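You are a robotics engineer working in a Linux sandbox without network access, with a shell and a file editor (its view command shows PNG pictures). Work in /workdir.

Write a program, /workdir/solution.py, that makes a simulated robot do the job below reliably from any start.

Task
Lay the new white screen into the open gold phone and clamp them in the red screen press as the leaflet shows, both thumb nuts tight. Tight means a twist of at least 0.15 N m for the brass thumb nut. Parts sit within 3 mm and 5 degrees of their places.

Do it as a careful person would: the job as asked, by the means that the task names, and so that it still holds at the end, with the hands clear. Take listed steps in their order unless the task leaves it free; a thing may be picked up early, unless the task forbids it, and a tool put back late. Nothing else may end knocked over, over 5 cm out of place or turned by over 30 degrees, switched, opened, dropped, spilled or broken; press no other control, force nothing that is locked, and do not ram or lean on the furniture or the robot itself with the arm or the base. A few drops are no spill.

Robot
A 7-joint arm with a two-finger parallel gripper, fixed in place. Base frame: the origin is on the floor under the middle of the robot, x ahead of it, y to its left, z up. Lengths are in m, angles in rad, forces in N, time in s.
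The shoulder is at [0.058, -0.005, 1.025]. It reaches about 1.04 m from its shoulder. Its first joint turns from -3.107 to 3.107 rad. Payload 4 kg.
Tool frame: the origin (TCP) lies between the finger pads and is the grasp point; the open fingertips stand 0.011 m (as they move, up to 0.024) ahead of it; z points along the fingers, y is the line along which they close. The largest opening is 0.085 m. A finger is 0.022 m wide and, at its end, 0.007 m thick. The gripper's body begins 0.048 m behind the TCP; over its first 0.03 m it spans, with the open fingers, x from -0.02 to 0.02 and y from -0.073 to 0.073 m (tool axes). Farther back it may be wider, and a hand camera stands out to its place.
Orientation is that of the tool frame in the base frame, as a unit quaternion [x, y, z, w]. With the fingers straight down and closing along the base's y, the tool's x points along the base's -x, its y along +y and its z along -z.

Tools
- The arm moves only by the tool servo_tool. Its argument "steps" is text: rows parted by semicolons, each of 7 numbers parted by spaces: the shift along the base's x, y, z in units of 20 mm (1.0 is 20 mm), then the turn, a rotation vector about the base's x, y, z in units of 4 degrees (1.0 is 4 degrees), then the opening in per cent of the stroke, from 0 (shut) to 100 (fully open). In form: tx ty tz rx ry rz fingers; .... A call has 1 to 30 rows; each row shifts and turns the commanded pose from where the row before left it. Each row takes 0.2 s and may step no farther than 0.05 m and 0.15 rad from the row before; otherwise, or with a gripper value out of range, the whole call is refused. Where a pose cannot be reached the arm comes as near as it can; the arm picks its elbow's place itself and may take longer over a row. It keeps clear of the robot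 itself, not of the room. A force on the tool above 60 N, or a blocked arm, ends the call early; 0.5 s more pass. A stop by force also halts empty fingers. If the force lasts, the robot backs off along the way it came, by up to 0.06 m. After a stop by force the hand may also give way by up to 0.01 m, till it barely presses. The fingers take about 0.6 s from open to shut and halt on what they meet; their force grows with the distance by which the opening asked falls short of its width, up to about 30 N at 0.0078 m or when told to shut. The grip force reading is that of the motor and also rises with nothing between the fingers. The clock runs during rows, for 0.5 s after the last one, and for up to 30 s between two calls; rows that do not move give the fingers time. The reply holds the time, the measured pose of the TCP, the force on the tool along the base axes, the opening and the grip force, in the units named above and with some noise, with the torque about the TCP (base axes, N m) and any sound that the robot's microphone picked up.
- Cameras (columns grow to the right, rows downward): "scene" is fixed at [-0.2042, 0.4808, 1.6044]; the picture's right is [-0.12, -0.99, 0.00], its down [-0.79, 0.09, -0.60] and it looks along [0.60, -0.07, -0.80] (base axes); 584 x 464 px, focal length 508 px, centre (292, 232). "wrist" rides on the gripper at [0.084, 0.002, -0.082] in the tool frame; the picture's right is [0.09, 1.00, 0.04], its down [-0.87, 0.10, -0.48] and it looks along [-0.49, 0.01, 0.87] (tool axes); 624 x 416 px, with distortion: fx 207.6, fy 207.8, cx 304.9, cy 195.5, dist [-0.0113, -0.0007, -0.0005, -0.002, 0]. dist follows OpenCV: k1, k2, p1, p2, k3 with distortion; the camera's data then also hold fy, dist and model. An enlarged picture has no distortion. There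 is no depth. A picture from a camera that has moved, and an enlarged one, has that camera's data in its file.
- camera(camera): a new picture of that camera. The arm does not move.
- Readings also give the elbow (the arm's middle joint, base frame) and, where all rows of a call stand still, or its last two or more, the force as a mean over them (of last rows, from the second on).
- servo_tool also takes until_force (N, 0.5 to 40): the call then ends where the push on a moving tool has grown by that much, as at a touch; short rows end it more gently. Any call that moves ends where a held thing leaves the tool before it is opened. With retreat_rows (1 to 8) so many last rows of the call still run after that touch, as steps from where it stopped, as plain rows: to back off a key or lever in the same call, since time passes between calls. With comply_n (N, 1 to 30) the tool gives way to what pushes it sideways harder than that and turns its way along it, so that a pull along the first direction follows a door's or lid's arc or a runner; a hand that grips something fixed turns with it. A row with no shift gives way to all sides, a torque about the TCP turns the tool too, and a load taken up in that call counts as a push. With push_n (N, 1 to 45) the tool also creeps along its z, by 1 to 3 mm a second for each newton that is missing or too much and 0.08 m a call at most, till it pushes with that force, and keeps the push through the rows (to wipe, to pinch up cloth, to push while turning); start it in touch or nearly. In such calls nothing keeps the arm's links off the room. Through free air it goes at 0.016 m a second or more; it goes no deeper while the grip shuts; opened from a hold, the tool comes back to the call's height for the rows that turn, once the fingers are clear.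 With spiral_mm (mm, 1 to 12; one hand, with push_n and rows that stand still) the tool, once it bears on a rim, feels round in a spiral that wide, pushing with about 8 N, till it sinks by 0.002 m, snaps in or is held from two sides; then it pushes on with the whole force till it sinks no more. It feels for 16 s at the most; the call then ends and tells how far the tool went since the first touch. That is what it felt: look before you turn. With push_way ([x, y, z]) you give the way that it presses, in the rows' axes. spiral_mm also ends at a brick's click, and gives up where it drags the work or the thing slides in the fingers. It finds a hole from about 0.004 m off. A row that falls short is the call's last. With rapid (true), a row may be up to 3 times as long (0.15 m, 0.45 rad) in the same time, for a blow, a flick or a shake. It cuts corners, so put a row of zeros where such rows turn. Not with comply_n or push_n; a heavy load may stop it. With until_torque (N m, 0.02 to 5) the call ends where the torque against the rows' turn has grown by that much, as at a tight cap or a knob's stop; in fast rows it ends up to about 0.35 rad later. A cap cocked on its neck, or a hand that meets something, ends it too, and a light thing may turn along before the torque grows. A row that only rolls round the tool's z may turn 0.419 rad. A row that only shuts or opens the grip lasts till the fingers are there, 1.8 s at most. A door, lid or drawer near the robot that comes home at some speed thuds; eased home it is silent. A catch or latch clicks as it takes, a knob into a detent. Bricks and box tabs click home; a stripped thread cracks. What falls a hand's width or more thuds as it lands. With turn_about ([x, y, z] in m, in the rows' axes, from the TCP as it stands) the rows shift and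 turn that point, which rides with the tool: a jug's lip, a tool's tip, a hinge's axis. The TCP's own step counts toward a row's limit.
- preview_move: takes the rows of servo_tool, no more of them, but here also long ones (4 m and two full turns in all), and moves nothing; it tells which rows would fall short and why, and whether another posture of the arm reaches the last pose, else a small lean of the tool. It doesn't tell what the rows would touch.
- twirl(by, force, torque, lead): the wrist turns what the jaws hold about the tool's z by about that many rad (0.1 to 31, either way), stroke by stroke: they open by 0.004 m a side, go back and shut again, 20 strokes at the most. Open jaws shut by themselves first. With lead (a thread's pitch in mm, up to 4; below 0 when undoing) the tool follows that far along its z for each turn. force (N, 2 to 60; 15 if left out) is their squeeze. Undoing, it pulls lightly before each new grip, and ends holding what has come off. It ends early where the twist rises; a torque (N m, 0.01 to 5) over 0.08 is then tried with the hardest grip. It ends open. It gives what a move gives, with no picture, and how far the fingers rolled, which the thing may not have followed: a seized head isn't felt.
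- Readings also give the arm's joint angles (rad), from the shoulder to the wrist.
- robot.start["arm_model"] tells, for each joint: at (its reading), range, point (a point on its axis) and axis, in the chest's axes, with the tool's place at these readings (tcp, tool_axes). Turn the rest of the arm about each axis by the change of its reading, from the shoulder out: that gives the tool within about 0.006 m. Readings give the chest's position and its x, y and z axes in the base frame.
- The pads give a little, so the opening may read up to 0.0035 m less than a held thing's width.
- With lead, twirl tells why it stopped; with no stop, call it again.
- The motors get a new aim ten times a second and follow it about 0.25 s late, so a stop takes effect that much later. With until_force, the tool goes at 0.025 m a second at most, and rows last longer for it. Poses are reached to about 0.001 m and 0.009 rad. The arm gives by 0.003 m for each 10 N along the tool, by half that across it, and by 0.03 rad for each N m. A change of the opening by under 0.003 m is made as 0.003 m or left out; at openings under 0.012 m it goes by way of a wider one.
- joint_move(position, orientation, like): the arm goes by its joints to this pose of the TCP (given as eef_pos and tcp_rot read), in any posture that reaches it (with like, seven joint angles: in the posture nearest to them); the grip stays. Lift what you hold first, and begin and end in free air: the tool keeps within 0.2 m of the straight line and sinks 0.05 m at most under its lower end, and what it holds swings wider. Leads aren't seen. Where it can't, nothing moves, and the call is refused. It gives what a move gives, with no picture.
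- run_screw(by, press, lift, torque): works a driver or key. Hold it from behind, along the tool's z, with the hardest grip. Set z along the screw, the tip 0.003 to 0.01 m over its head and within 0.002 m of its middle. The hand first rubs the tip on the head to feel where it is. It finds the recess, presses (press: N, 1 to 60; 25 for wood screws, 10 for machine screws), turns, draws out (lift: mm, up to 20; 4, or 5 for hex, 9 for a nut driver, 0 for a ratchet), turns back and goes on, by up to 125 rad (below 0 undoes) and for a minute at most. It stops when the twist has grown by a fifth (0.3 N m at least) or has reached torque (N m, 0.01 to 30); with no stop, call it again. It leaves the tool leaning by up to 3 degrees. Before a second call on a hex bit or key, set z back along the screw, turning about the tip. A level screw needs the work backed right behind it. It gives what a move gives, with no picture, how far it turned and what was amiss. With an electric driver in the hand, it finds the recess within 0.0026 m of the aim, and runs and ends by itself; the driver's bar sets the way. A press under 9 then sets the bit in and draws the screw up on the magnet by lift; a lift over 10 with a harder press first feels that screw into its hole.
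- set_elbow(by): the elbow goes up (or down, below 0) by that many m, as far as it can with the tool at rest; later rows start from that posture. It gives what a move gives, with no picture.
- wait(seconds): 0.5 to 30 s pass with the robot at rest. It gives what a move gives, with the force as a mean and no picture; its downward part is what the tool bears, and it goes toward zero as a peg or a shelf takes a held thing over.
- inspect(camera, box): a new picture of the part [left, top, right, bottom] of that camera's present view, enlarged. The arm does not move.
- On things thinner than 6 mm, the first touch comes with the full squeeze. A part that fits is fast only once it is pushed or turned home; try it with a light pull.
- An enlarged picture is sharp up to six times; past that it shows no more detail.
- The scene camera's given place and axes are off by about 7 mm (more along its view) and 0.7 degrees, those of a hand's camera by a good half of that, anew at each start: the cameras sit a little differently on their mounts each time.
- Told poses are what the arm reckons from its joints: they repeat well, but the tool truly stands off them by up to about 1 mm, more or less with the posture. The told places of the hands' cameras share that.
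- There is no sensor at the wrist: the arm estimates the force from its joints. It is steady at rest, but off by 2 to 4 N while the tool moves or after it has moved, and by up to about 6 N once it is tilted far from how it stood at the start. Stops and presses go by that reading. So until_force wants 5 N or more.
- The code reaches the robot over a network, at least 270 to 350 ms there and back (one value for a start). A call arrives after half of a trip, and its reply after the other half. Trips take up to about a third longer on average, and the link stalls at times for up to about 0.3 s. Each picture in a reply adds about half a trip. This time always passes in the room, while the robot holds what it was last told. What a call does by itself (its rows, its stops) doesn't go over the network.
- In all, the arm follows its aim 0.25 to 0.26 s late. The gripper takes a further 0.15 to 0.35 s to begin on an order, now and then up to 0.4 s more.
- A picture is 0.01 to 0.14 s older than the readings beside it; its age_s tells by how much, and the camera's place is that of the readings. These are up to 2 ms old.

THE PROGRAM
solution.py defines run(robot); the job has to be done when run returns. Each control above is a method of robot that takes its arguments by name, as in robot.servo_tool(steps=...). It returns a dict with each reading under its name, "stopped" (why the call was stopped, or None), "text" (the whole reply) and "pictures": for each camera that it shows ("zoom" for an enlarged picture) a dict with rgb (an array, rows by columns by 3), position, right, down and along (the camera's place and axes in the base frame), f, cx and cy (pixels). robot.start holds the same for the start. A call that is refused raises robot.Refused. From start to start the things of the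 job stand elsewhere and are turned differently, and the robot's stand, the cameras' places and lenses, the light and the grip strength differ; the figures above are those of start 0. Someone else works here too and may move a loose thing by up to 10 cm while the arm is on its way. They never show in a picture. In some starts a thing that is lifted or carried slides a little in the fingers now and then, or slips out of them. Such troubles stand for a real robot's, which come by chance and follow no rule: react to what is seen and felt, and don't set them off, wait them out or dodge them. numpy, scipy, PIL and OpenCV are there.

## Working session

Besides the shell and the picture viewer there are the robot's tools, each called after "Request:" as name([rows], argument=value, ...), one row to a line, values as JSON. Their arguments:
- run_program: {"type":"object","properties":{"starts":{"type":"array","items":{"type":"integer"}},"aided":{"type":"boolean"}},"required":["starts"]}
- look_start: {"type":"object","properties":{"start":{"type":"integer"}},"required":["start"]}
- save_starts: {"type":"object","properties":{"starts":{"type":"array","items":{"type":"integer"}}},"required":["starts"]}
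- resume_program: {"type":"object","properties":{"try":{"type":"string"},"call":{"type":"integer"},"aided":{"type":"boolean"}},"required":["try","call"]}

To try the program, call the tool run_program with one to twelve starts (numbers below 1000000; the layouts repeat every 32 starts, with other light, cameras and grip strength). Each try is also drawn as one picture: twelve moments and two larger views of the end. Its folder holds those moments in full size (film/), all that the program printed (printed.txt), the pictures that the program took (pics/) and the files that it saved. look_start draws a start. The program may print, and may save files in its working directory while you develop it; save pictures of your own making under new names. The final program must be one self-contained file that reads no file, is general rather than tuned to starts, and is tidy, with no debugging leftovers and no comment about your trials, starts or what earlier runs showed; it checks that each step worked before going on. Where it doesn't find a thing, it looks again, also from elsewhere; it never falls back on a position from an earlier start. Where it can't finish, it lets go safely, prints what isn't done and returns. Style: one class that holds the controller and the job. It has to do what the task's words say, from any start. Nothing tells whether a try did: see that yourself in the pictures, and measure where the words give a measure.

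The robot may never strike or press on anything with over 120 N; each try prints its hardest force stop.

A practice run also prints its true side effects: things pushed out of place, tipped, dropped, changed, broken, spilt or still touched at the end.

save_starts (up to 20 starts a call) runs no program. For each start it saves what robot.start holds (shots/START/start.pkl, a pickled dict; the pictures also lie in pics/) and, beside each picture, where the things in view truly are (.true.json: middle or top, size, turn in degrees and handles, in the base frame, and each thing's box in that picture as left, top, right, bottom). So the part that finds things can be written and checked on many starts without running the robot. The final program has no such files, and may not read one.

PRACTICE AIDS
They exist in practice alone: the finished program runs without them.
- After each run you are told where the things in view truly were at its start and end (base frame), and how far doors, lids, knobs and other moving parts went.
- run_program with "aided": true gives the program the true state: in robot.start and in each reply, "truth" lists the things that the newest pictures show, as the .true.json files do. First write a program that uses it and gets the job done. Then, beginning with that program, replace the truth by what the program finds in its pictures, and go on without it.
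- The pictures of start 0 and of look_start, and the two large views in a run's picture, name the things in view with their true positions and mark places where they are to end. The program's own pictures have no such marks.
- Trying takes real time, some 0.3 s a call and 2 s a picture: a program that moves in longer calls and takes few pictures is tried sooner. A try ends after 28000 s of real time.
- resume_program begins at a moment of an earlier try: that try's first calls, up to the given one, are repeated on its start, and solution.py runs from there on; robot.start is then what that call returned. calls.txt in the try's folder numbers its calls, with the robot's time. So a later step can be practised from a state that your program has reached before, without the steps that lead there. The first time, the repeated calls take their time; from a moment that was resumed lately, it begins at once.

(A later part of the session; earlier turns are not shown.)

```bash
cd /workdir; cat dev/p3_vision.py; cat dev/p9_debug.py
```

```text
# ------------------------------------------------------------------------------------------ vision

def camera_pose(picture):
    axes = np.stack([picture['right'], picture['down'], picture['along']], axis=1)
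    return pose(*picture['position'], lean=Rotation.from_matrix(axes).as_rotvec())


def view_of(picture, correction):
    """A picture with its camera. The mask 'free' is cleared where something is known to be in the way."""
    rgb = np.asarray(picture['rgb'], np.float32)
    return SimpleNamespace(rgb=rgb, pose=camera_pose(picture) @ correction, f=picture['f'],
                           centre=np.array([picture['cx'] - 0.5, picture['cy']]),
                           free=np.ones(rgb.shape[:2], np.uint8))


def project(view, points):
    local = (points - view.pose[:3, 3]) @ view.pose[:3, :3]
    return local[..., :2] / np.maximum(local[..., 2:], 5 * MM) * view.f + view.centre


def sample(image, pixels):
    pixels = np.clip(pixels, -9, 9999).astype(np.float32)
    rows = pixels.reshape(len(pixels), -1, 2)
    return cv2.remap(image, rows, None, cv2.INTER_LINEAR).reshape(pixels.shape[:-1] + image.shape[2:])


def in_sight(view, pixels):
    inside = ((pixels > 2) & (pixels < np.array(view.free.shape[::-1]) - 3)).all(axis=-1)
    return inside & (sample(view.free, pixels) > 0)


def hide(view, points):
    """Marks what lies behind the convex body with these corners as not seen."""
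    points = filled(points, 9)
    ahead = points[carried(inverse(view.pose), points)[:, 2] > 5 * MM]
    if len(ahead):
        cv2.fillConvexPoly(view.free, cv2.convexHull(np.clip(project(view, ahead), -30000, 30000).astype(np.int32)), 0)


def showing(view, edges, frame):
    """Those of a part's edge points that the part itself does not hide."""
    to_eye = carried(inverse(frame), view.pose[:3, 3]) - edges[:, :3]
    angle = np.arctan2((to_eye * edges[:, 3:6]).sum(axis=1), abs(to_eye[:, 2])) / DEG
    return edges[(angle >= edges[:, 9]) & (angle <= edges[:, 10])]


def search(view, part, middle, reach, turns, cell, count=8):
    """The best places for the part's outline in the level plane through middle, as (score, pose).

    The picture is redrawn on that plane, and the directions of its edges are matched with the outline
    in each of the given turns. reach is how far from middle the part may lie, along middle's x and y.
    """
    half = np.ceil((np.array(reach) + 0.6 * np.hypot(*part.size[:2]) + 8 * MM) / cell).astype(int)
    xs, ys = np.meshgrid(np.arange(-half[0], half[0] + 1) * cell, np.arange(-half[1], half[1] + 1) * cell)
    pixels = project(view, carried(middle, np.dstack([xs, ys, 0 * xs])))
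    eye = carried(inverse(middle), view.pose[:3, 3])
    smooth = cv2.GaussianBlur(view.rgb, (0, 0), max(0.4, 0.5 * cell * view.f / np.linalg.norm(eye)))
    plane = cv2.GaussianBlur(np.log(sample(smooth, pixels) + 15), (0, 0), 0.8)
    slope = (cv2.Sobel(plane, cv2.CV_32F, 1, 0) + 1j * cv2.Sobel(plane, cv2.CV_32F, 0, 1)) / 8
    field = (slope ** 2).sum(axis=2) / ((abs(slope) ** 2).sum(axis=2) + 0.03 ** 2)
    field *= ndimage.binary_erosion(in_sight(view, pixels), iterations=2)
    padded = [fft.next_fast_len(n) for n in field.shape]
    spectrum = fft.fft2(field, padded)
    best, which = np.full(field.shape, -1.0), np.zeros(field.shape, int)
    for index, turn in enumerate(turns):
        points = showing(view, part.outline, middle @ turn)
        pair = [carried(turn, points[:, :3] + shift * np.cross(UP, points[:, 3:6])) for shift in (0, 0.1 * MM)]
        at, beside = [eye + (end - eye) * eye[2] / (eye[2] - end[:, 2:]) for end in pair]
        normal = (beside - at)[:, 1] - 1j * (beside - at)[:, 0]
        stencil = np.zeros(padded, np.complex64)
        cells = np.round(at[:, 1::-1] / cell).astype(int) % padded
        np.add.at(stencil, tuple(cells.T), (normal / abs(normal)) ** 2 / len(points))
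        score = fft.ifft2(spectrum * fft.fft2(stencil).conj()).real[:field.shape[0], :field.shape[1]]
        which[score > best] = index
        best = np.maximum(best, score)
    best[(abs(xs) > reach[0]) | (abs(ys) > reach[1])] = -1
    found = []
    for _ in range(count):
        peak = np.unravel_index(best.argmax(), best.shape)
        if best[peak] < 0.3:
            break
        found.append((best[peak], middle @ pose(xs[peak], ys[peak]) @ turns[which[peak]]))
        best[np.hypot(xs - xs[peak], ys - ys[peak]) < 4 * cell] = -1
    return found


def match_edges(view, edges, frame, reach):
    """Looks across each edge point of a part, as far as reach, for the edge in the picture."""
    edges = showing(view, edges, frame)
    at = project(view, carried(frame, edges[:, :3]))
    seen = in_sight(view, at)
    if seen.sum() < 6:
        return None
    edges, at = edges[seen], at[seen]
    points = carried(frame, edges[:, :3])
    along = project(view, points + 0.1 * MM * np.cross(UP, edges[:, 3:6]) @ frame[:3, :3].T) - at
    along /= np.linalg.norm(along, axis=1, keepdims=True)
    normal = along[:, ::-1] * (-1, 1)
    per_metre = view.f / carried(inverse(view.pose), points)[:, 2]
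    span = np.clip(reach * per_metre, 2.0, 60.0)
    steps = np.arange(-np.ceil(span.max()) - 3, np.ceil(span.max()) + 3.1, 0.5)
    line = at[:, None] + steps[:, None] * normal[:, None]
    profile = sum(sample(view.rgb, line + side * along[:, None]) for side in (-2, -1, 0, 1, 2)) / 5
    fall = -2 * ndimage.gaussian_filter1d(profile, 1.6, axis=1, order=1, mode='nearest')
    colour = edges[:, None, 6:9]
    strength = np.where(colour.any(axis=2), (fall * colour).sum(axis=2), np.linalg.norm(fall, axis=2))
    inside = np.roll(profile, 5, axis=1)
    own = (inside * colour).sum(axis=2) >= np.minimum(colour.sum(axis=2), 0.2) * np.linalg.norm(inside, axis=2)
    peaks = (strength == ndimage.maximum_filter1d(strength, 5, axis=1)) & own & in_sight(view, line)
    merit = np.sqrt(np.maximum(strength, 0)) * peaks * np.maximum(1 - (steps / span[:, None] / 1.3) ** 2, 0)
    rows, pick = np.arange(len(at)), np.clip(merit.argmax(axis=1), 1, len(steps) - 2)
    before, peak, after = (strength[rows, pick + i] for i in (-1, 0, 1))
    offset = steps[pick] + np.clip(0.25 * (after - before) / np.maximum(2 * peak - before - after, 1e-6), -0.5, 0.5)
    weight = np.clip((peak - 1.0) / 3.0, 0, 1) * (merit[rows, pick] > 0)
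    return SimpleNamespace(view=view, points=edges[:, :3], pixels=at + offset[:, None] * normal, normal=normal,
                           weight=weight, span=span, slack=np.maximum(0.8, 0.25 * MM * per_metre),
                           share=seen.mean())


def misfit(match, frame):
    """How many pixels each matched edge lies from where the pose puts it."""
    return ((project(match.view, carried(frame, match.points)) - match.pixels) * match.normal).sum(axis=1)


def fit(views, edges, guess, freedom, reach=2.5 * MM):
    """The pose near the guess at which the edges lie on those in the views, and the share that does.

    freedom tells how far each of the pose's six numbers may be from the guess.
    """
    step = np.zeros(6)
    for shrink in (1.0, 0.7, 0.45, 0.3, 0.2):
        matches = [match_edges(view, edges, guess @ from_step(step), reach * shrink) for view in views]
        matches = [match for match in matches if match]
        if not matches:
            return guess, 0.0

        def errors(at, matches=matches):
            frame = guess @ from_step(at)
            return np.concatenate([misfit(match, frame) for match in matches])

        weight = np.concatenate([match.weight for match in matches])
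        span = np.concatenate([match.span for match in matches])
        error = errors(step)
        slopes = np.stack([(errors(step + nudge) - error) / 1e-5 for nudge in np.eye(6) * 1e-5], axis=1)
        for _ in range(4):
            weighted = slopes.T * weight / (1 + (error / (0.3 * span)) ** 2) / span ** 2
            stiffness = 1 / np.square(freedom)
            step = step - np.linalg.solve(weighted @ slopes + np.diag(stiffness), weighted @ error + stiffness * step)
            error = errors(step)
    good = (abs(error) < np.concatenate([match.slack for match in matches])) & (weight > 0.2)
    return guess @ from_step(step), good.mean() * min(1.0, 2 * max(match.share for match in matches))


def looks_like(view, part, frame):
    """Whether the face in this pose has the part's colours."""
    length, width = part.size[:2] / MM
    if part.round:
        rim = inner = ring(0.7 * width, 0, ANY)
    elif part.kind == 'screen':
        rim = ends(0.89 * length, 0.7 * width, 0, ANY)
        inner = rim * abs(np.linspace(-0.8, 0.8, len(rim)))[:, None]
    else:
        shares = 0.85 if part.kind == 'phone' else 0.96, 0.8 if part.kind == 'press' else 0.5
        rim, inner = (rails(0.7 * length, share * width, 0, ANY) for share in shares)
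    pixels = project(view, carried(frame, np.stack([rim, inner])[..., :3] * MM))
    seen = in_sight(view, pixels).all(axis=0)
    if seen.mean() < 0.3:
        return False
    rim, inner = sample(view.rgb, pixels)[:, seen] + 1
    red, green, blue = inner.T
    even = inner.sum(axis=1) > 0.7 * rim.sum(axis=1)
    pale = (inner.min(axis=1) > 0.6 * inner.max(axis=1)) & (green > 1.4 * np.percentile(view.rgb[::6, ::6, 1], 5))
    tests = dict(red=red > 1.6 * np.maximum(green, blue), green=(green > 1.25 * red) & (green > 1.05 * blue),
                 blue=(blue > 1.35 * red) & (blue > 1.05 * green), yellow=(red > 1.5 * blue) & (green > 1.3 * blue),
                 brass=(np.minimum(red, green) > 1.2 * blue) | (green > 0.85 * view.rgb[..., 1].max()),
                 framed=~even, silver=even & pale, white=pale)
    return tests[part.colour].mean() > 0.6


def attitudes(part, askew=False):
    """Sets of ways in which a part may lie: as it was laid out, or askew as after a fall."""
    step = 15 * DEG if part.round else (0.008 if askew else 0.004) / part.size[0]
    level = [pose(yaw=yaw) for yaw in np.arange(0, part.symmetry, step)]
    if part.round:
        tilts = (25, 42, 60, 75, 90) if askew else (25, 42) if part.kind == 'nut' else ()
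        return [level] + [[pose(yaw=yaw * DEG) @ pose(lean=(tilt * DEG, 0, 0)) for yaw in range(0, 360, 15)]
                          for tilt in tilts]
    leans = [(roll * DEG, pitch * DEG, 0) for roll in range(-48, 49, 16) for pitch in range(-42, 43, 14)]
    return [[turn @ pose(lean=lean) for turn in level] for lean in leans] if askew else [level]


def sighting(views, part, guess, reach=2.5 * MM):
    """The part fitted to the views: its pose, and the share of its edges that bear the pose out."""
    give = 0.012 / part.size[0]
    starts = [guess @ pose(yaw=yaw * DEG) for yaw in ((0, 10, 20) if part.kind == 'nut' else (0,))]
    fits = [fit(views, part.edges, start, (0.03, 0.03, 0.03, give, give, 2 * give), reach) for start in starts]
    frame, share = max(fits, key=lambda result: result[1])
    return SimpleNamespace(part=part, pose=frame, share=share * looks_like(views[-1], part, frame))


def slant(view, frame):
    """The angle between the normal of a part's top and its line of sight."""
    eye = carried(inverse(frame), view.pose[:3, 3])
    return np.arccos(eye[2] / np.linalg.norm(eye))


def spot(view, part, middle, reach, turn_sets, count):
    """Sightings of the part near middle, best first."""
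    cell = (0.9 if part.round else 1.6 if len(turn_sets) < 10 else 2.5) * MM
    rough = [frame for turns in turn_sets for _, frame in search(view, part, middle, reach, turns, cell, count)]
    found = [sighting([view], part, frame, 2 * cell) for frame in rough if looks_like(view, part, frame)]
    clear = [each for each in found if each.share > 0.6 and slant(view, each.pose) < 72 * DEG]
    return sorted(clear, key=lambda each: -each.share)




def blocks_in(view, plane):
    """The pink blocks on which the parts are laid out, as boxes with their tops in the level plane."""
    red, green, blue = cv2.split(cv2.GaussianBlur(view.rgb, (0, 0), 1))
    pink = (red > 1.25 * green) & (red < 2 * green) & (blue > 0.87 * green) & (green > np.percentile(green, 15))
    mask = cv2.morphologyEx(pink * view.free, cv2.MORPH_OPEN, np.ones((7, 7)))
    eye, blocks = inverse(plane) @ view.pose, []
    for contour in cv2.findContours(mask, cv2.RETR_LIST, cv2.CHAIN_APPROX_SIMPLE)[0]:
        rays = np.c_[(contour[:, 0] - view.centre) / view.f, np.ones(len(contour))] @ eye[:3, :3].T
        middle, size, turn = cv2.minAreaRect((eye[:2, 3] - rays[:, :2] * eye[2, 3] / rays[:, 2:]).astype(np.float32))
        if 0.008 < min(size) < 0.045:
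            blocks.append((plane @ pose(*middle, yaw=turn * DEG), (*size, 0.02)))
    return blocks


# ======================================================================= development appendix
import pickle as _pk, traceback as _tb, time as _time
np.set_printoptions(suppress=True, precision=1, linewidth=200)
_F=[None]; _V=[]; _N=[0]; _T={}; _TR=[]
def _log(*a):
    print(f'[{_N[0]}]',*a,file=_F[0],flush=True)
def _s(F): return as_step(F)*[1e3,1e3,1e3,57.3,57.3,57.3]
def _rel(j,F):
    L=inverse(j.press)@F; l=lean_of(L[:3,2]); return np.r_[L[:3,3]*1e3,l[:2]/DEG,yaw_of(pose(lean=-l)@L)/DEG]
class _R:
    def __init__(s,r): s.r=r; s.start=r.start; s.Refused=r.Refused
    def __getattr__(s,n):
        def f(**k):
            o=getattr(s.r,n)(**k); _N[0]+=1
            if o.get('truth'): _TR.append((_N[0],n,o['truth']))
            if 'eef_pos' in o:
                print(f"      .{_N[0]} {n} {({a:b for a,b in k.items() if a!='steps'}) or ''} t{o['clock']} p{np.array(o['eef_pos'])*1e3} F{o['wrist_force']} M{o['moment']} w{o['width']*1e3:.1f} g{o['grip_force']} j7 {o['joint angles']}",file=_F[0])
                extra=[l for l in o['text'].split('\n') if l.split(':')[0] not in('clock','eef_pos','tcp_rot','wrist_force','moment','width','grip_force','joint angles','elbow','chest position','chest axes',"joints allow a turn about the tool's z of")]
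                if (o['stopped'] and 'as much as was asked' not in o['stopped']) or n!='servo_tool' or 'sound' in o['text'] or 'heard' in o['text']: _log('   >',' / '.join(extra).replace("the force on the tool changed by as much as was asked; the commanded pose now lies on the row's line, as far along as the tool got",'force')[:500],'|',o['stopped'] if n!='servo_tool' else '')
            return o
        return f
def _wrap(name,after):
    orig=getattr(Job,name)
    def f(j,*a,**k):
        if name in('lay_next','tighten','put','let_go','shove','turn_over'): _T[_N[0]]=_pk.dumps({a:b for a,b in vars(j).items() if a not in('robot','reading')}); _log('--',name,PLAN[len(j.laid)][0] if name=='lay_next' else '') if name!='put' else 0
        try: o=orig(j,*a,**k)
        except Exception as e:
            if not getattr(e,'seen',0): _log('FAIL',name,e if isinstance(e,RuntimeError) else _tb.format_exc()); e.seen=1
            raise
        t=after(j,o,*a,**k)
        if t is not None: _log(name,*t)
        return o
    setattr(Job,name,f)
def _keep(j,v,*a,**k):
    _V.append(dict(n=_N[0],rgb=v.rgb.astype(np.uint8),pose=v.pose.copy(),f=v.f,centre=v.centre,free=v.free,press=j.press,scale=j.scale,tool=j.tool,w=j.reading['width'],fits=[]))
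def _it(j,i):
    if i is None: return 'None'
    kd='upturned_'*i.part.upturned+i.part.kind; _V[-1]['fits'].append((kd,i.pose)); return f'{kd} {_rel(j,i.pose)} q{i.share:.2f}'
def _held(j,o):
    F=j.tool@j.held.pose; _V[-1]['fits'].append((j.held.part.kind,F)); v=SimpleNamespace(**_V[-1]); v.rgb=v.rgb.astype(np.float32)
    L=inverse(pose(z=fingertip(j.reading['width']))@FINGERS_DOWN)@j.held.pose; l=lean_of(L[:3,2])
    return j.held.part.kind,np.r_[L[:3,3]*1e3,l[:2]/DEG,yaw_of(pose(lean=-l)@L)/DEG],f"q{sighting([v],j.held.part,F).share:.2f} w{j.reading['width']*1e3:.1f}/{j.held.part.size[1]*1e3:.1f}"
_wrap('look',_keep)
_wrap('measure_press',lambda j,o:([_rel(j,b)[:2] for b in j.bottles],_s(j.correction),j.press[:3,3]*1e3,round(yaw_of(j.press)/DEG,2),round(j.scale,4)))
_wrap('adjust',lambda j,o,m:([round(float(np.mean(abs(x.error)<3*x.slack)),2) for x in m],) if len(m)==6 else None)
def _cp(j,o,place):
    v=SimpleNamespace(**_V[-1]); v.rgb=v.rgb.astype(np.float32); part=scaled('press',j.scale)
    F,_=fit([v],part.outline,v.press,(0.01,0.01,1e-6,1e-6,1e-6,0.05),5*MM); _V[-1]['fits'].append(('press',F))
    return _rel(SimpleNamespace(press=v.press),F)[[0,1,5]],f'd{apart(F@inverse(v.press)@place,place)*1e3:.1f}',[round(float(fit([v],part.outline[part.outline[:,a]!=0],F,[.001]*6,MM)[1]),2) for a in (3,4)],'MOVED'*(not np.allclose(v.press,j.press))
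_wrap('check_press',_cp)
def _tn(j,o,nut,a): _V[-1]['fits'].append(('nut',nut.pose)); return _rel(j,nut.pose),f'gap {j.gap_under(nut)*1e3:.1f}',o
_wrap('turn_nut',_tn)
_wrap('survey',lambda j,o,*a,**k:(a,*['\n        '+_it(j,i) for i in j.loose]))
_wrap('measure',lambda j,o,*a,**k:(_it(j,o[0]),))
_wrap('measure_held',_held)
_wrap('feel',lambda j,o,*a,**k:(_rel(j,j.tool@j.held.pose),o,j.reading['wrist_force']) if j.held else None)
_wrap('rub',lambda j,o,*a,**k:(_rel(j,j.tool@j.held.pose),j.reading['wrist_force']))
def _ps(j,o,tool,moves): return _rel(j,tool@pose(z=fingertip(0))@FINGERS_DOWN),'by',j.press[:3,:3].T@(moves[-1]@tool-tool)[:3,3]*1e3
_wrap('push',_ps); _wrap('stroke',_ps)
for _n in ('lay_next','approach','shove','turn_over','pick','put','tighten','let_go','travel','move'): _wrap(_n,lambda *a,**k:None)
def run(robot):
    _F[0]=open('dbg.txt','w'); t0=_time.process_time(); j=Job(_R(robot))
    try: j.run()
    except Exception: _log(_tb.format_exc()); print(_tb.format_exc()[-90:])
    if 'truth' in robot.start:
        for c in ('scene','wrist'): j.robot.camera(camera=c)
        _pk.dump(_TR,open('truth.pkl','wb'))
    _log('END',j.reading['clock'],'cpu',round(_time.process_time()-t0)); _F[0].close(); _pk.dump(_V,open('views.pkl','wb')); _T[_N[0]]=_pk.dumps({a:b for a,b in vars(j).items() if a not in('robot','reading')}); _pk.dump(_T,open('states.pkl','wb'))
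def _load(j,name,n): vars(j).update(_pk.loads(_pk.load(open(f'/workdir/runs/{name}/states.pkl','rb'))[n])); _N[0]=n
```

```bash
cd /workdir; sed -n 1,420p dev/p4_job.py
```

```text
# ----------------------------------------------------------------------------------------- the job

# The parts in the leaflet's order, each with the x and z of its place on the press in mm.
PLAN = [('mould', 0, 10.8), ('phone', 0, 14.1), ('screen', 0, 15.3), ('pad', 0, 23.8), ('plate', 0, 30.1),
        ('bar', 0, 38.5), ('washer', -STUD_X, 43.8), ('washer', STUD_X, 43.8),
        ('nut', -STUD_X, 66.8), ('nut', STUD_X, 66.8)]
NUT_SEAT = 58.6  # mm, the z of a nut that is down on its washer
PITCH = 1.25  # mm
TWIST, LEAST_TWIST = 0.3, 0.2  # N m
SQUEEZE = dict(mould=0.003, screen=0.006, pad=0.0125)
WORKING_HEIGHT = 0.78
BOTTLE_HEIGHT, BOTTLE_RADIUS = 0.175, 0.034
# Boxes that the hand keeps out of, given like parts in the frame of the bench under the press.
BENCH = pose(), (3, 3, 0.1)
MAT = pose(0, -0.0275, 0.005), (0.77, 0.158, 0.1)
LEAFLET = pose(-0.035, 0.131, 0.132, lean=(63 * DEG, 0, 0)), (0.44, 0.31, 0.1)
CLUTTER = pose(0, 0.42, 0.19), (3, 0.4, 0.2)
PLAY = 0.007  # by how much the open fingers are wider than the part
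TOUCH = 6.0  # N
TRIES = 10


class Job:
    """Drives the robot through the job. A step that fails raises RuntimeError with the reason."""

    def __init__(self, robot):
        self.robot = robot
        self.reading = robot.start
        self.aim, self.opening = self.tool, WIDEST
        self.lens = robot.start['pictures']['wrist']
        self.mount = inverse(self.tool) @ camera_pose(self.lens)
        self.correction = np.eye(4)
        model = robot.start['arm_model']
        joints = np.array([*model['point'][1::2], model['tcp']])
        self.shoulder = joints[0] + robot.start['chest position']
        upper_arm, forearm, self.hand_length = np.linalg.norm(np.diff(joints, axis=0), axis=1)
        self.arm_length = upper_arm + forearm - 0.014
        self.press = self.bench = self.level = None
        self.bottles, self.blocks, self.scale = [], [], 0.95
        self.loose, self.laid, self.held = [], [], None
        self.homes, self.expected, self.tried, self.unreached = {}, {}, [], []
        self.not_there = {kind: [] for kind in SHAPES}
        self.calibrated = self.press_known = self.stack_in_doubt = self.tight = False

    # -------------------------------------------------------------------------------------- moving

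    @property
    def tool(self):
        return pose(*self.reading['eef_pos'], lean=Rotation.from_quat(self.reading['tcp_rot']).as_rotvec())

    def follow(self, poses, **options):
        """Runs through the poses, a row for each. Tells whether nothing stopped the arm."""
        for first in range(0, len(poses), 30):
            rows = []
            for goal in poses[first:first + 30]:
                shift, turn = (goal - self.aim)[:3, 3], as_step(goal @ inverse(self.aim))[3:]
                row = *shift / 0.02, *turn / (4 * DEG), 100 * min(1, self.opening / WIDEST)
                rows.append(' '.join(f'{number:.4f}' for number in row))
                self.aim = goal
            self.note(self.robot.servo_tool(steps='; '.join(rows), **options))
            if self.reading['stopped']:
                return False
        return True

    def note(self, reading):
        """Takes in a reply. The tool scatters round the commanded pose, so that is reckoned as a running mean."""
        self.reading = reading
        astray = reading['stopped'] or not close_to(self.tool, self.aim, 2 * MM, 0.02)
        self.aim = self.tool if astray else self.aim @ from_step(0.3 * as_step(inverse(self.aim) @ self.tool))
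        if self.held and reading['grip_force'] < 1.2:
            kind, self.held = self.held.part.kind, None
            if apart(self.expected[kind], self.tool) > 0.03:
                self.forget(kind)
            raise RuntimeError('it slipped from the fingers')

    def bearing(self, tool, roll=0.0):
        """A tool pose as place, yaw and lean. The yaw is counted so that the wrist's roll is near roll."""
        lean = lean_of(-tool[:3, 2])
        yaw = yaw_of(pose(lean=-lean) @ tool)
        near = self.azimuth(tool) + roll
        return np.r_[tool[:3, 3], near + wrapped(yaw - near), lean]

    def azimuth(self, frame):
        return np.arctan2(*(frame[:3, 3] - self.shoulder)[1::-1])

    def way(self, stops, pace):
        """Poses from here through the stops, which never take the wrist through the end of its range."""
        marks = [self.bearing(self.aim, self.reading['joint angles'][6]), *map(self.bearing, stops)]
        poses = []
        for start, end in zip(marks, marks[1:]):
            change = end - start
            count = max(np.linalg.norm(change[:3]) / pace, (abs(change[3]) + np.linalg.norm(change[4:])) / 0.14)
            poses += [pose(*mark[:4], mark[4:]) @ FINGERS_DOWN for mark in np.linspace(start, end, int(count) + 2)[1:]]
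        return poses

    def move(self, *stops, pace=0.015):
        """Goes through free air and lets the arm settle."""
        if not self.follow(self.way(stops, pace) + [stops[-1]] * 4):
            raise RuntimeError(f"the arm was stopped: {self.reading['stopped']}")
        if not close_to(self.tool, stops[-1], 0.01, 5 * DEG):
            self.unreached.append(stops[-1])
            raise RuntimeError('the arm does not reach there')

    def feel(self, goal):
        """Goes slowly toward the pose. Tells whether the hand met something that stopped it twice in one place."""
        stop = None
        for force in TOUCH + np.array([0, 0, 2, 4]):
            if self.follow(self.way([goal], 2 * MM), until_force=float(force)):
                return False
            if stop is not None and close_to(self.tool, stop, 1.2 * MM):
                break
            stop = self.tool
        return True

    def rise(self, height):
        self.move(self.within_reach(pose(z=height) @ self.aim), pace=0.01)

    def lift_elbow(self):
        """Brings the elbow back up if it has swung out to the side, which costs the wrist its range."""
        arm = self.tool[:3, 3] - self.hand_length * self.tool[:3, 2] - self.shoulder
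        across = np.eye(3) - np.outer(arm, arm) / (arm @ arm)
        elbow = across @ (self.reading['elbow'] - self.shoulder)
        highest = np.linalg.norm(elbow) * np.linalg.norm(across @ UP)
        if highest - elbow[2] > max(0.01, 0.15 * highest):
            self.note(self.robot.set_elbow(by=float(highest - elbow[2])))

    def overreach(self, tool):
        """By how much the arm is too short for this pose, as a vector."""
        arm = tool[:3, 3] - self.hand_length * tool[:3, 2] - self.shoulder
        return arm * max(0.0, 1 - self.arm_length / np.linalg.norm(arm))

    def within_reach(self, tool):
        return pose(*-self.overreach(tool)) @ tool

    def studs(self):
        """The poses of the studs' tips."""
        return [self.on_press(side * STUD_X, STUD_TOP) for side in (-1, 1)]

    def on_press(self, x, z):
        return self.press @ pose(x * self.scale * MM, 0, z * self.scale * MM)

    def on_stud(self, item):
        return any(gap_to(item.pose, item.part.size, (*stud[:2, 3], item.pose[2, 3])) < 0 for stud in self.studs())

    def obstacles(self):
        """All that the hand must not hit, as boxes with a margin."""
        boxes = [(self.bench @ frame, size) for frame, size in (BENCH, MAT, LEAFLET, CLUTTER)] + self.blocks
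        boxes += [(self.press, scaled('press', self.scale).size)]
        boxes += [(stud, (0.01, 0.01, 0.06)) for stud in self.studs()]
        boxes += [(item.pose, item.part.size) for item in self.loose + self.laid]
        bottles = [(top @ pose(z=-0.03), (0, 0, BOTTLE_HEIGHT), BOTTLE_RADIUS + 0.01) for top in self.bottles]
        return [(frame, size, 0) for frame, size in boxes] + bottles

    def gaps(self, tools, opening):
        """How near the hand and what it holds come to each obstacle (rows) in each of these poses (columns)."""
        points = [filled(body, 4) for body in fingers(opening) + wrist(self.mount[:3, 3])]
        if self.held:
            points.append(carried(self.held.pose, filled(bounds(self.held.part.size), 11)[::11]))
        points = np.vstack(points)
        swept = np.stack([carried(tool, points) for tool in tools])
        return np.array([gap_to(frame, size, swept).min(axis=1) - margin for frame, size, margin in self.obstacles()])

    def strain(self, tool):
        """A cost for poses that stretch the arm, wind up the wrist, lean the hand or have proved out of reach."""
        bearing = self.bearing(tool)
        roll, lean = abs(bearing[3] - self.azimuth(tool)), np.linalg.norm(bearing[4:])
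        short = np.linalg.norm(self.overreach(pose(z=0.03) @ tool))
        short += 0.01 * sum(close_to(tool, old, 0.1, 30 * DEG) for old in self.unreached)
        return short / (2 * MM) + 0.2 * roll + 40 * max(0, roll - 140 * DEG) + 2 * lean + 20 * max(0, lean - 40 * DEG)

    def times_tried(self, tool):
        """How often the fingers have been put there for the present part."""
        return sum(apart(tool, old) < 0.012 and abs(tool[:3, 1] @ old[:3, 1]) > 0.8 for old in self.tried)

    def hindrance(self, tools, opening):
        """A cost for each pose: its strain, its lack of room, and that it has been tried in vain."""
        lack = np.maximum(0, 3 * MM - self.gaps(tools, opening)).sum(axis=0) / MM
        return lack + [self.strain(tool) + 10 * self.times_tried(tool) for tool in tools]

    def stand_off(self, tool, least):
        """The pose that lies behind this one by so much, or by more if the hand is not clear there."""
        tools = [tool @ pose(z=-back) for back in least + np.arange(0, 0.06, 0.01)]
        return tools[np.minimum(self.gaps(tools, self.opening).min(axis=0), 3 * MM).argmax()]

    def route(self, stops):
        """Poses through the stops, each lifted until it is clear of everything. A part is carried low."""
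        poses = [self.aim, *self.way(stops, 0.01 if self.held else 0.015)]
        if self.held:
            poses = [pose(z=min(self.aim[2, 3], stops[-1][2, 3]) - each[2, 3]) @ each for each in poses]
        indices = tight = np.arange(len(poses))
        lifts = np.zeros(len(poses))

        def lifted(chosen):
            return [self.within_reach(pose(z=lifts[index]) @ poses[index]) for index in chosen]

        while len(tight) and lifts.max() < 0.25:
            gaps = self.gaps(lifted(tight), self.opening)
            # Parts that someone has moved may lie anywhere on the bench, which is the first obstacle.
            lack = np.maximum(0.009 - gaps.min(axis=0), 0.029 - gaps[0])
            tight, lack = tight[lack > 0], lack[lack > 0]
            lifts[tight] += np.maximum(lack, 4 * MM)
        lifts = (lifts - 0.015 * np.maximum(abs(indices - indices[:, None]) - 1, 0)).max(axis=1)
        return [*lifted([*indices[:-1:2], -1]), stops[-1]]

    def travel(self, goal):
        """Goes to the pose, straight or by a lane in front of the studs, whichever is shorter and lower."""
        def cost(route):
            places = np.array([stop[:3, 3] for stop in (self.aim, *route)])
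            legs = np.linalg.norm(np.diff(places, axis=0) * (1, 1, 4), axis=1)
            return legs @ (1 + 30 * bool(self.held) * ((places[1:, 2] + places[:-1, 2]) / 2 - places[:, 2].min()))

        def in_lane(tool, lane, x=None):
            local = inverse(self.press) @ tool
            local[:2, 3] = local[0, 3] if x is None else x, lane
            return self.press @ local

        self.lift_elbow()
        side, ways = np.sign((inverse(self.press) @ self.aim)[0, 3]), [[goal]]
        for lane in (-0.03, -0.055, -0.075):
            firsts = [in_lane(self.aim, lane)]
            if self.held and not self.held.part.round:
                firsts += [in_lane(goal, lane, side * x) for x in (0.14, 0.19)]
            ways += [[first, in_lane(goal, lane), goal] for first in firsts]
        self.move(*min(map(self.route, ways if apart(self.aim, goal) > 0.04 else ways[:1]), key=cost), pace=0.03)

    # -------------------------------------------------------------------------------------- seeing

    def look(self, points, level):
        """An enlarged picture of these points. What hides things at the given level is masked."""
        camera = SimpleNamespace(pose=self.tool @ self.mount @ self.correction, f=self.lens['f'],
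                                 centre=np.array([self.lens['cx'], self.lens['cy']]))
        pixels, size = project(camera, points), np.array(self.lens['rgb'].shape[1::-1])
        low = np.clip(pixels.min(axis=0), 0, size - 40)
        box = [int(side) for side in (*low, *np.clip(pixels.max(axis=0), low + 40, size))]
        view = view_of(self.robot.inspect(camera='wrist', box=box)['pictures']['zoom'], self.correction)
        for body in fingers(self.reading['width'], 1 * MM):
            hide(view, carried(self.tool, body))
        in_hand = [SimpleNamespace(part=self.held.part, pose=self.tool @ self.held.pose)] if self.held else []
        for item in self.laid + in_hand:
            if item.pose[2, 3] > level + 5 * MM:
                hide(view, carried(item.pose, bounds(item.part.size, 1 * MM)))
        return view

    def look_at(self, part, frame, margin):
        view = self.look(carried(frame, bounds(part.size + (2 * margin, 2 * margin, 0))), frame[2, 3])
        for stud in self.studs():
            if stud[2, 3] > frame[2, 3]:
                hide(view, carried(stud, bounds(np.array([0.009, 0.009, (stud - frame)[2, 3]]))))
        return view

    def over_press(self, x, y, height, turn):
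        return self.within_reach(self.press @ pose(x, y, height, turn * DEG) @ FINGERS_DOWN)

    def find_press(self):
        """The rough pose of the press, seen by the scene camera or else from the hand."""
        turns = [pose(yaw=yaw * DEG) for yaw in range(0, 180, 4)]
        for azimuth in (None, 0.0, 0.8, -0.8):
            if azimuth is not None:
                self.move(pose(yaw=azimuth) @ pose(0.42, 0, self.shoulder[2] + 0.1, 2.0) @ FINGERS_DOWN, pace=0.03)
            for camera in ('scene', 'wrist'):
                view = view_of(self.robot.camera(camera=camera)['pictures'][camera], np.eye(4))
                found = [(score, frame) for part in (scaled('press', scale) for scale in (0.88, 0.95, 1.02))
                         for score, frame in search(view, part, pose(0.45, 0, WORKING_HEIGHT), (0.45, 0.75), turns,
                                                    4 * MM, 30) if score > 0.6 and looks_like(view, part, frame)]
                if found:
                    frame = max(found, key=lambda each: each[0])[1]
                    return frame @ pose(yaw=np.pi * (frame[:2, 1] @ frame[:2, 3] < 0))
        raise RuntimeError('the press is nowhere to be seen')

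    def match_press(self, doubt):
        """The press's edges in a new picture, where it may lie that far from its believed place."""
        part = scaled('press', self.scale)
        tips = [carried(stud, bounds(np.full(3, 0.015))) for stud in self.studs()]
        base = carried(self.press, bounds(part.size + (2 * doubt, 2 * doubt, 0)))
        view = self.look(np.vstack([base, *tips]), self.press[2, 3])
        turns = [pose(yaw=yaw) for yaw in np.arange(-4 * doubt, 4 * doubt, 0.02)]
        found = [each for z in np.arange(-doubt, doubt, 0.004)
                 for each in search(view, part, self.press @ pose(z=z), (doubt, doubt), turns, 1.3 * MM, 1)]
        _, frame = max(found, key=lambda each: each[0], default=(0, self.press))
        frame, _ = fit([view], part.outline, frame, [0.01] * 6)
        frame, share = fit([view], part.edges, frame, [0.01] * 6, 1.3 * MM)
        match = match_edges(view, part.edges, frame, 0.8 * MM)
        if share < 0.5:
            raise RuntimeError('it is not where it seemed to be')
        match.points, match.told = match.points / self.scale, view.pose @ inverse(self.correction)
        return match

    def adjust(self, matches):
        """Finds the hand camera's true place, the press's pose and the kit's scale from the matched edges."""
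        guess = np.r_[as_step(self.correction), self.scale, self.press[:3, 3], yaw_of(self.press)]
        usual, give = (guess[:7], 1e-6) if self.calibrated else (np.r_[[0] * 6, 0.95], np.r_[[0.005] * 6, 0.05])

        def errors(numbers):
            correction, press = from_step(numbers[:6]), pose(*numbers[7:])
            press[:3, :3] *= numbers[6]
            for match in matches:
                match.view.pose = match.told @ correction
                match.error = misfit(match, press) * match.weight
            edges = np.concatenate([match.error for match in matches])
            felt = 0 if self.level is None else (numbers[9] - self.level) / 1e-5
            return np.r_[edges / (1 + (edges / 0.5) ** 2) ** 0.25, (numbers[:7] - usual) / give, felt]

        numbers = least_squares(errors, guess, x_scale=0.01, max_nfev=60).x
        self.correction, self.scale = from_step(numbers[:6]), numbers[6]
        self.set_press(pose(*numbers[7:]))

    def set_press(self, frame):
        """Notes where the press stands, with all that lies on it. Its first place also marks out the bench."""
        for item in self.laid:
            item.pose = frame @ inverse(self.press) @ item.pose
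        self.press = frame
        if not self.calibrated:
            self.bench = frame @ pose(z=-0.014 * self.scale - 0.005)

    def touch_press(self):
        """The height of the press's base, felt with the fingertips."""
        self.opening = 0.05
        self.move(self.over_press(0, 0, fingertip(self.opening) + 0.025, 0))
        for depth in (0.05, 0.01):
            if not self.feel(pose(z=-depth) @ self.aim):
                raise RuntimeError('the press could not be felt')
            level = self.tool[2, 3] - fingertip(self.reading['width'])
            self.rise(0.004)
        self.opening = WIDEST
        return level

    def measure_press(self):
        """Looks at the press from all sides. The first time it is also touched, and calibrates the camera."""
        self.set_press(self.find_press())
        stations = [(0, -0.04, 0.2, 90), (0.03, -0.03, 0.11, 180), (0, -0.04, 0.11, 90), (-0.03, -0.03, 0.11, 0)]
        matches = []
        for x, y, height, turn in stations + [(0, 0, 0.05, 0), (0, 0, 0.05, 180)] * (not self.calibrated):
            if height < 0.1 and self.level is None:
                self.level = self.touch_press()
                self.adjust(matches)
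            self.opening = WIDEST
            self.travel(self.over_press(x, y, height, turn))
            matches.append(self.match_press((0.05, 0.025, 0.012)[min(len(matches), 2)]))
            self.adjust(matches)
        if min(np.mean(abs(match.error) < 3 * match.slack) for match in matches) < 0.75:
            raise RuntimeError('the pictures of it do not agree')
        if not self.calibrated:
            self.find_bottle()
        self.calibrated = self.press_known = True

    def check_press(self, place):
        """Makes sure that the press still stands under the place, and follows it if it has crept."""
        part = scaled('press', self.scale)
        view = self.look_at(part, self.press, 0.008)
        frame, _ = fit([view], part.outline, self.press, (0.01, 0.01, 1e-6, 1e-6, 1e-6, 0.05), 5 * MM)
        shares = [fit([view], part.outline[part.outline[:, axis] != 0], frame, [0.001] * 6, MM)[1] for axis in (3, 4)]
        if min(shares) < 0.1:
            self.press_known = False
            raise RuntimeError('the press has been moved')
        if min(shares) > 0.3 and apart(frame @ inverse(self.press) @ place, place) > 1.3 * MM:
            self.set_press(frame)

    def camera_over(self, x, y, height, lean=0.0):
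        """The tool pose that holds the hand camera over this point of the bench, looking down."""
        camera = self.bench @ pose(x, y, height, lean=(lean, 0, 0)) @ FINGERS_DOWN
        return self.within_reach(camera @ inverse(self.mount))

    def find_bottle(self):
        """Looks for a bottle beside the leaflet, where it may stand in the hand's way."""
        self.travel(self.camera_over(0.33, 0, 0.42, 20 * DEG))
        part, middle = scaled('cap', 1.0), self.bench @ pose(0.35, 0.16, BOTTLE_HEIGHT)
        found = spot(self.look_at(part, middle, 0.15), part, middle, (0.15, 0.15), attitudes(part), 6)
        self.bottles = [pose(*each.pose[:2, 3], middle[2, 3]) for each in found[:1]]

    def lookouts(self, effort):
        """Tool poses, each with the middle and the reach of a patch of the bench. The last effort looks aslant."""
        side = np.copysign(1, (inverse(self.bench) @ self.tool)[0, 3])
        if effort == 0:
            places = side * np.linspace(0.28, -0.28, 3)
            return [(self.camera_over(x, -0.06, 0.32), (x, -0.015), (0.2, 0.15)) for x in places]
        if effort == 1:
            places = side * np.linspace(0.36, -0.36, 4)
            return [(self.camera_over(x, -0.06, 0.32), (x, 0.02), (0.17, 0.2)) for x in places]
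        return [(self.over_press(x, -0.17, 0.09, turn), (x, -0.04), (0.13, 0.13))
                for turn, way in ((0, side), (180, -side)) for x in way * np.linspace(0.32, -0.32, 5)]

    def credit(self, item):
        """How far a sighting is to be trusted, given the places where such a part was sought in vain."""
        return item.share - 0.15 * sum(apart(item.pose, place) < 0.02 for place in self.not_there[item.part.kind])

    def survey(self, lost, effort):
        """Looks along the bench and notes where the wanted parts lie. With effort the lost kind is sought askew."""
        wanted = [kind for kind, *_ in PLAN[len(self.laid):]]
        found, blocks, self.opening = list(self.loose) if effort else [], [], WIDEST
        for tool, place, reach in self.lookouts(effort):
            self.travel(tool)
            middle = self.bench @ pose(*place)
            view = self.look(carried(middle, bounds(2 * np.r_[reach, 0], 0.04 if effort else 0.02)), np.inf)
            hide(view, carried(self.bench @ LEAFLET[0], bounds(np.array(LEAFLET[1]))))
            blocks += blocks_in(view, self.bench @ pose(z=0.012))
            for kind, foot in product([lost], (0.008, 0.03, 0.05, 0.07)) if effort else product(set(wanted), [0.008]):
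                for part in guises(kind, self.scale):
                    plane = middle @ pose(z=foot + part.size[2])
                    found += spot(view, part, plane, reach, attitudes(part, effort > 0), 6 if effort else 20)
        self.loose, self.blocks = [], self.blocks if effort else blocks
        for item in sorted(found, key=self.credit, reverse=True):
            missing = wanted.count(item.part.kind) - sum(other.part.kind == item.part.kind for other in self.loose)
            if missing and self.plausible(item):
                self.loose.append(item)

    def plausible(self, item):
        """Whether a sighting is clear, lies on the bench and is not a part that is known already."""
        known = any(other.part.kind == item.part.kind and apart(other.pose, item.pose) < 0.7 * item.part.size[1]
                    for other in self.loose + self.laid)
        return item.share > 0.7 and not known and -0.003 < (item.pose - self.bench)[2, 3] < 0.11

    def forget(self, kind):
        self.expected.pop(kind, None)
        self.loose = [item for item in self.loose if item.part.kind != kind]

    def last_known(self, kind):
        """Where a part of this kind should be or was seen last. If that is not clear, the bench is searched."""
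        if kind in self.expected:
            return SimpleNamespace(part=scaled(kind, self.scale), pose=self.expected[kind])
        for effort, least in enumerate((0, 0.85, 0.8)):
```

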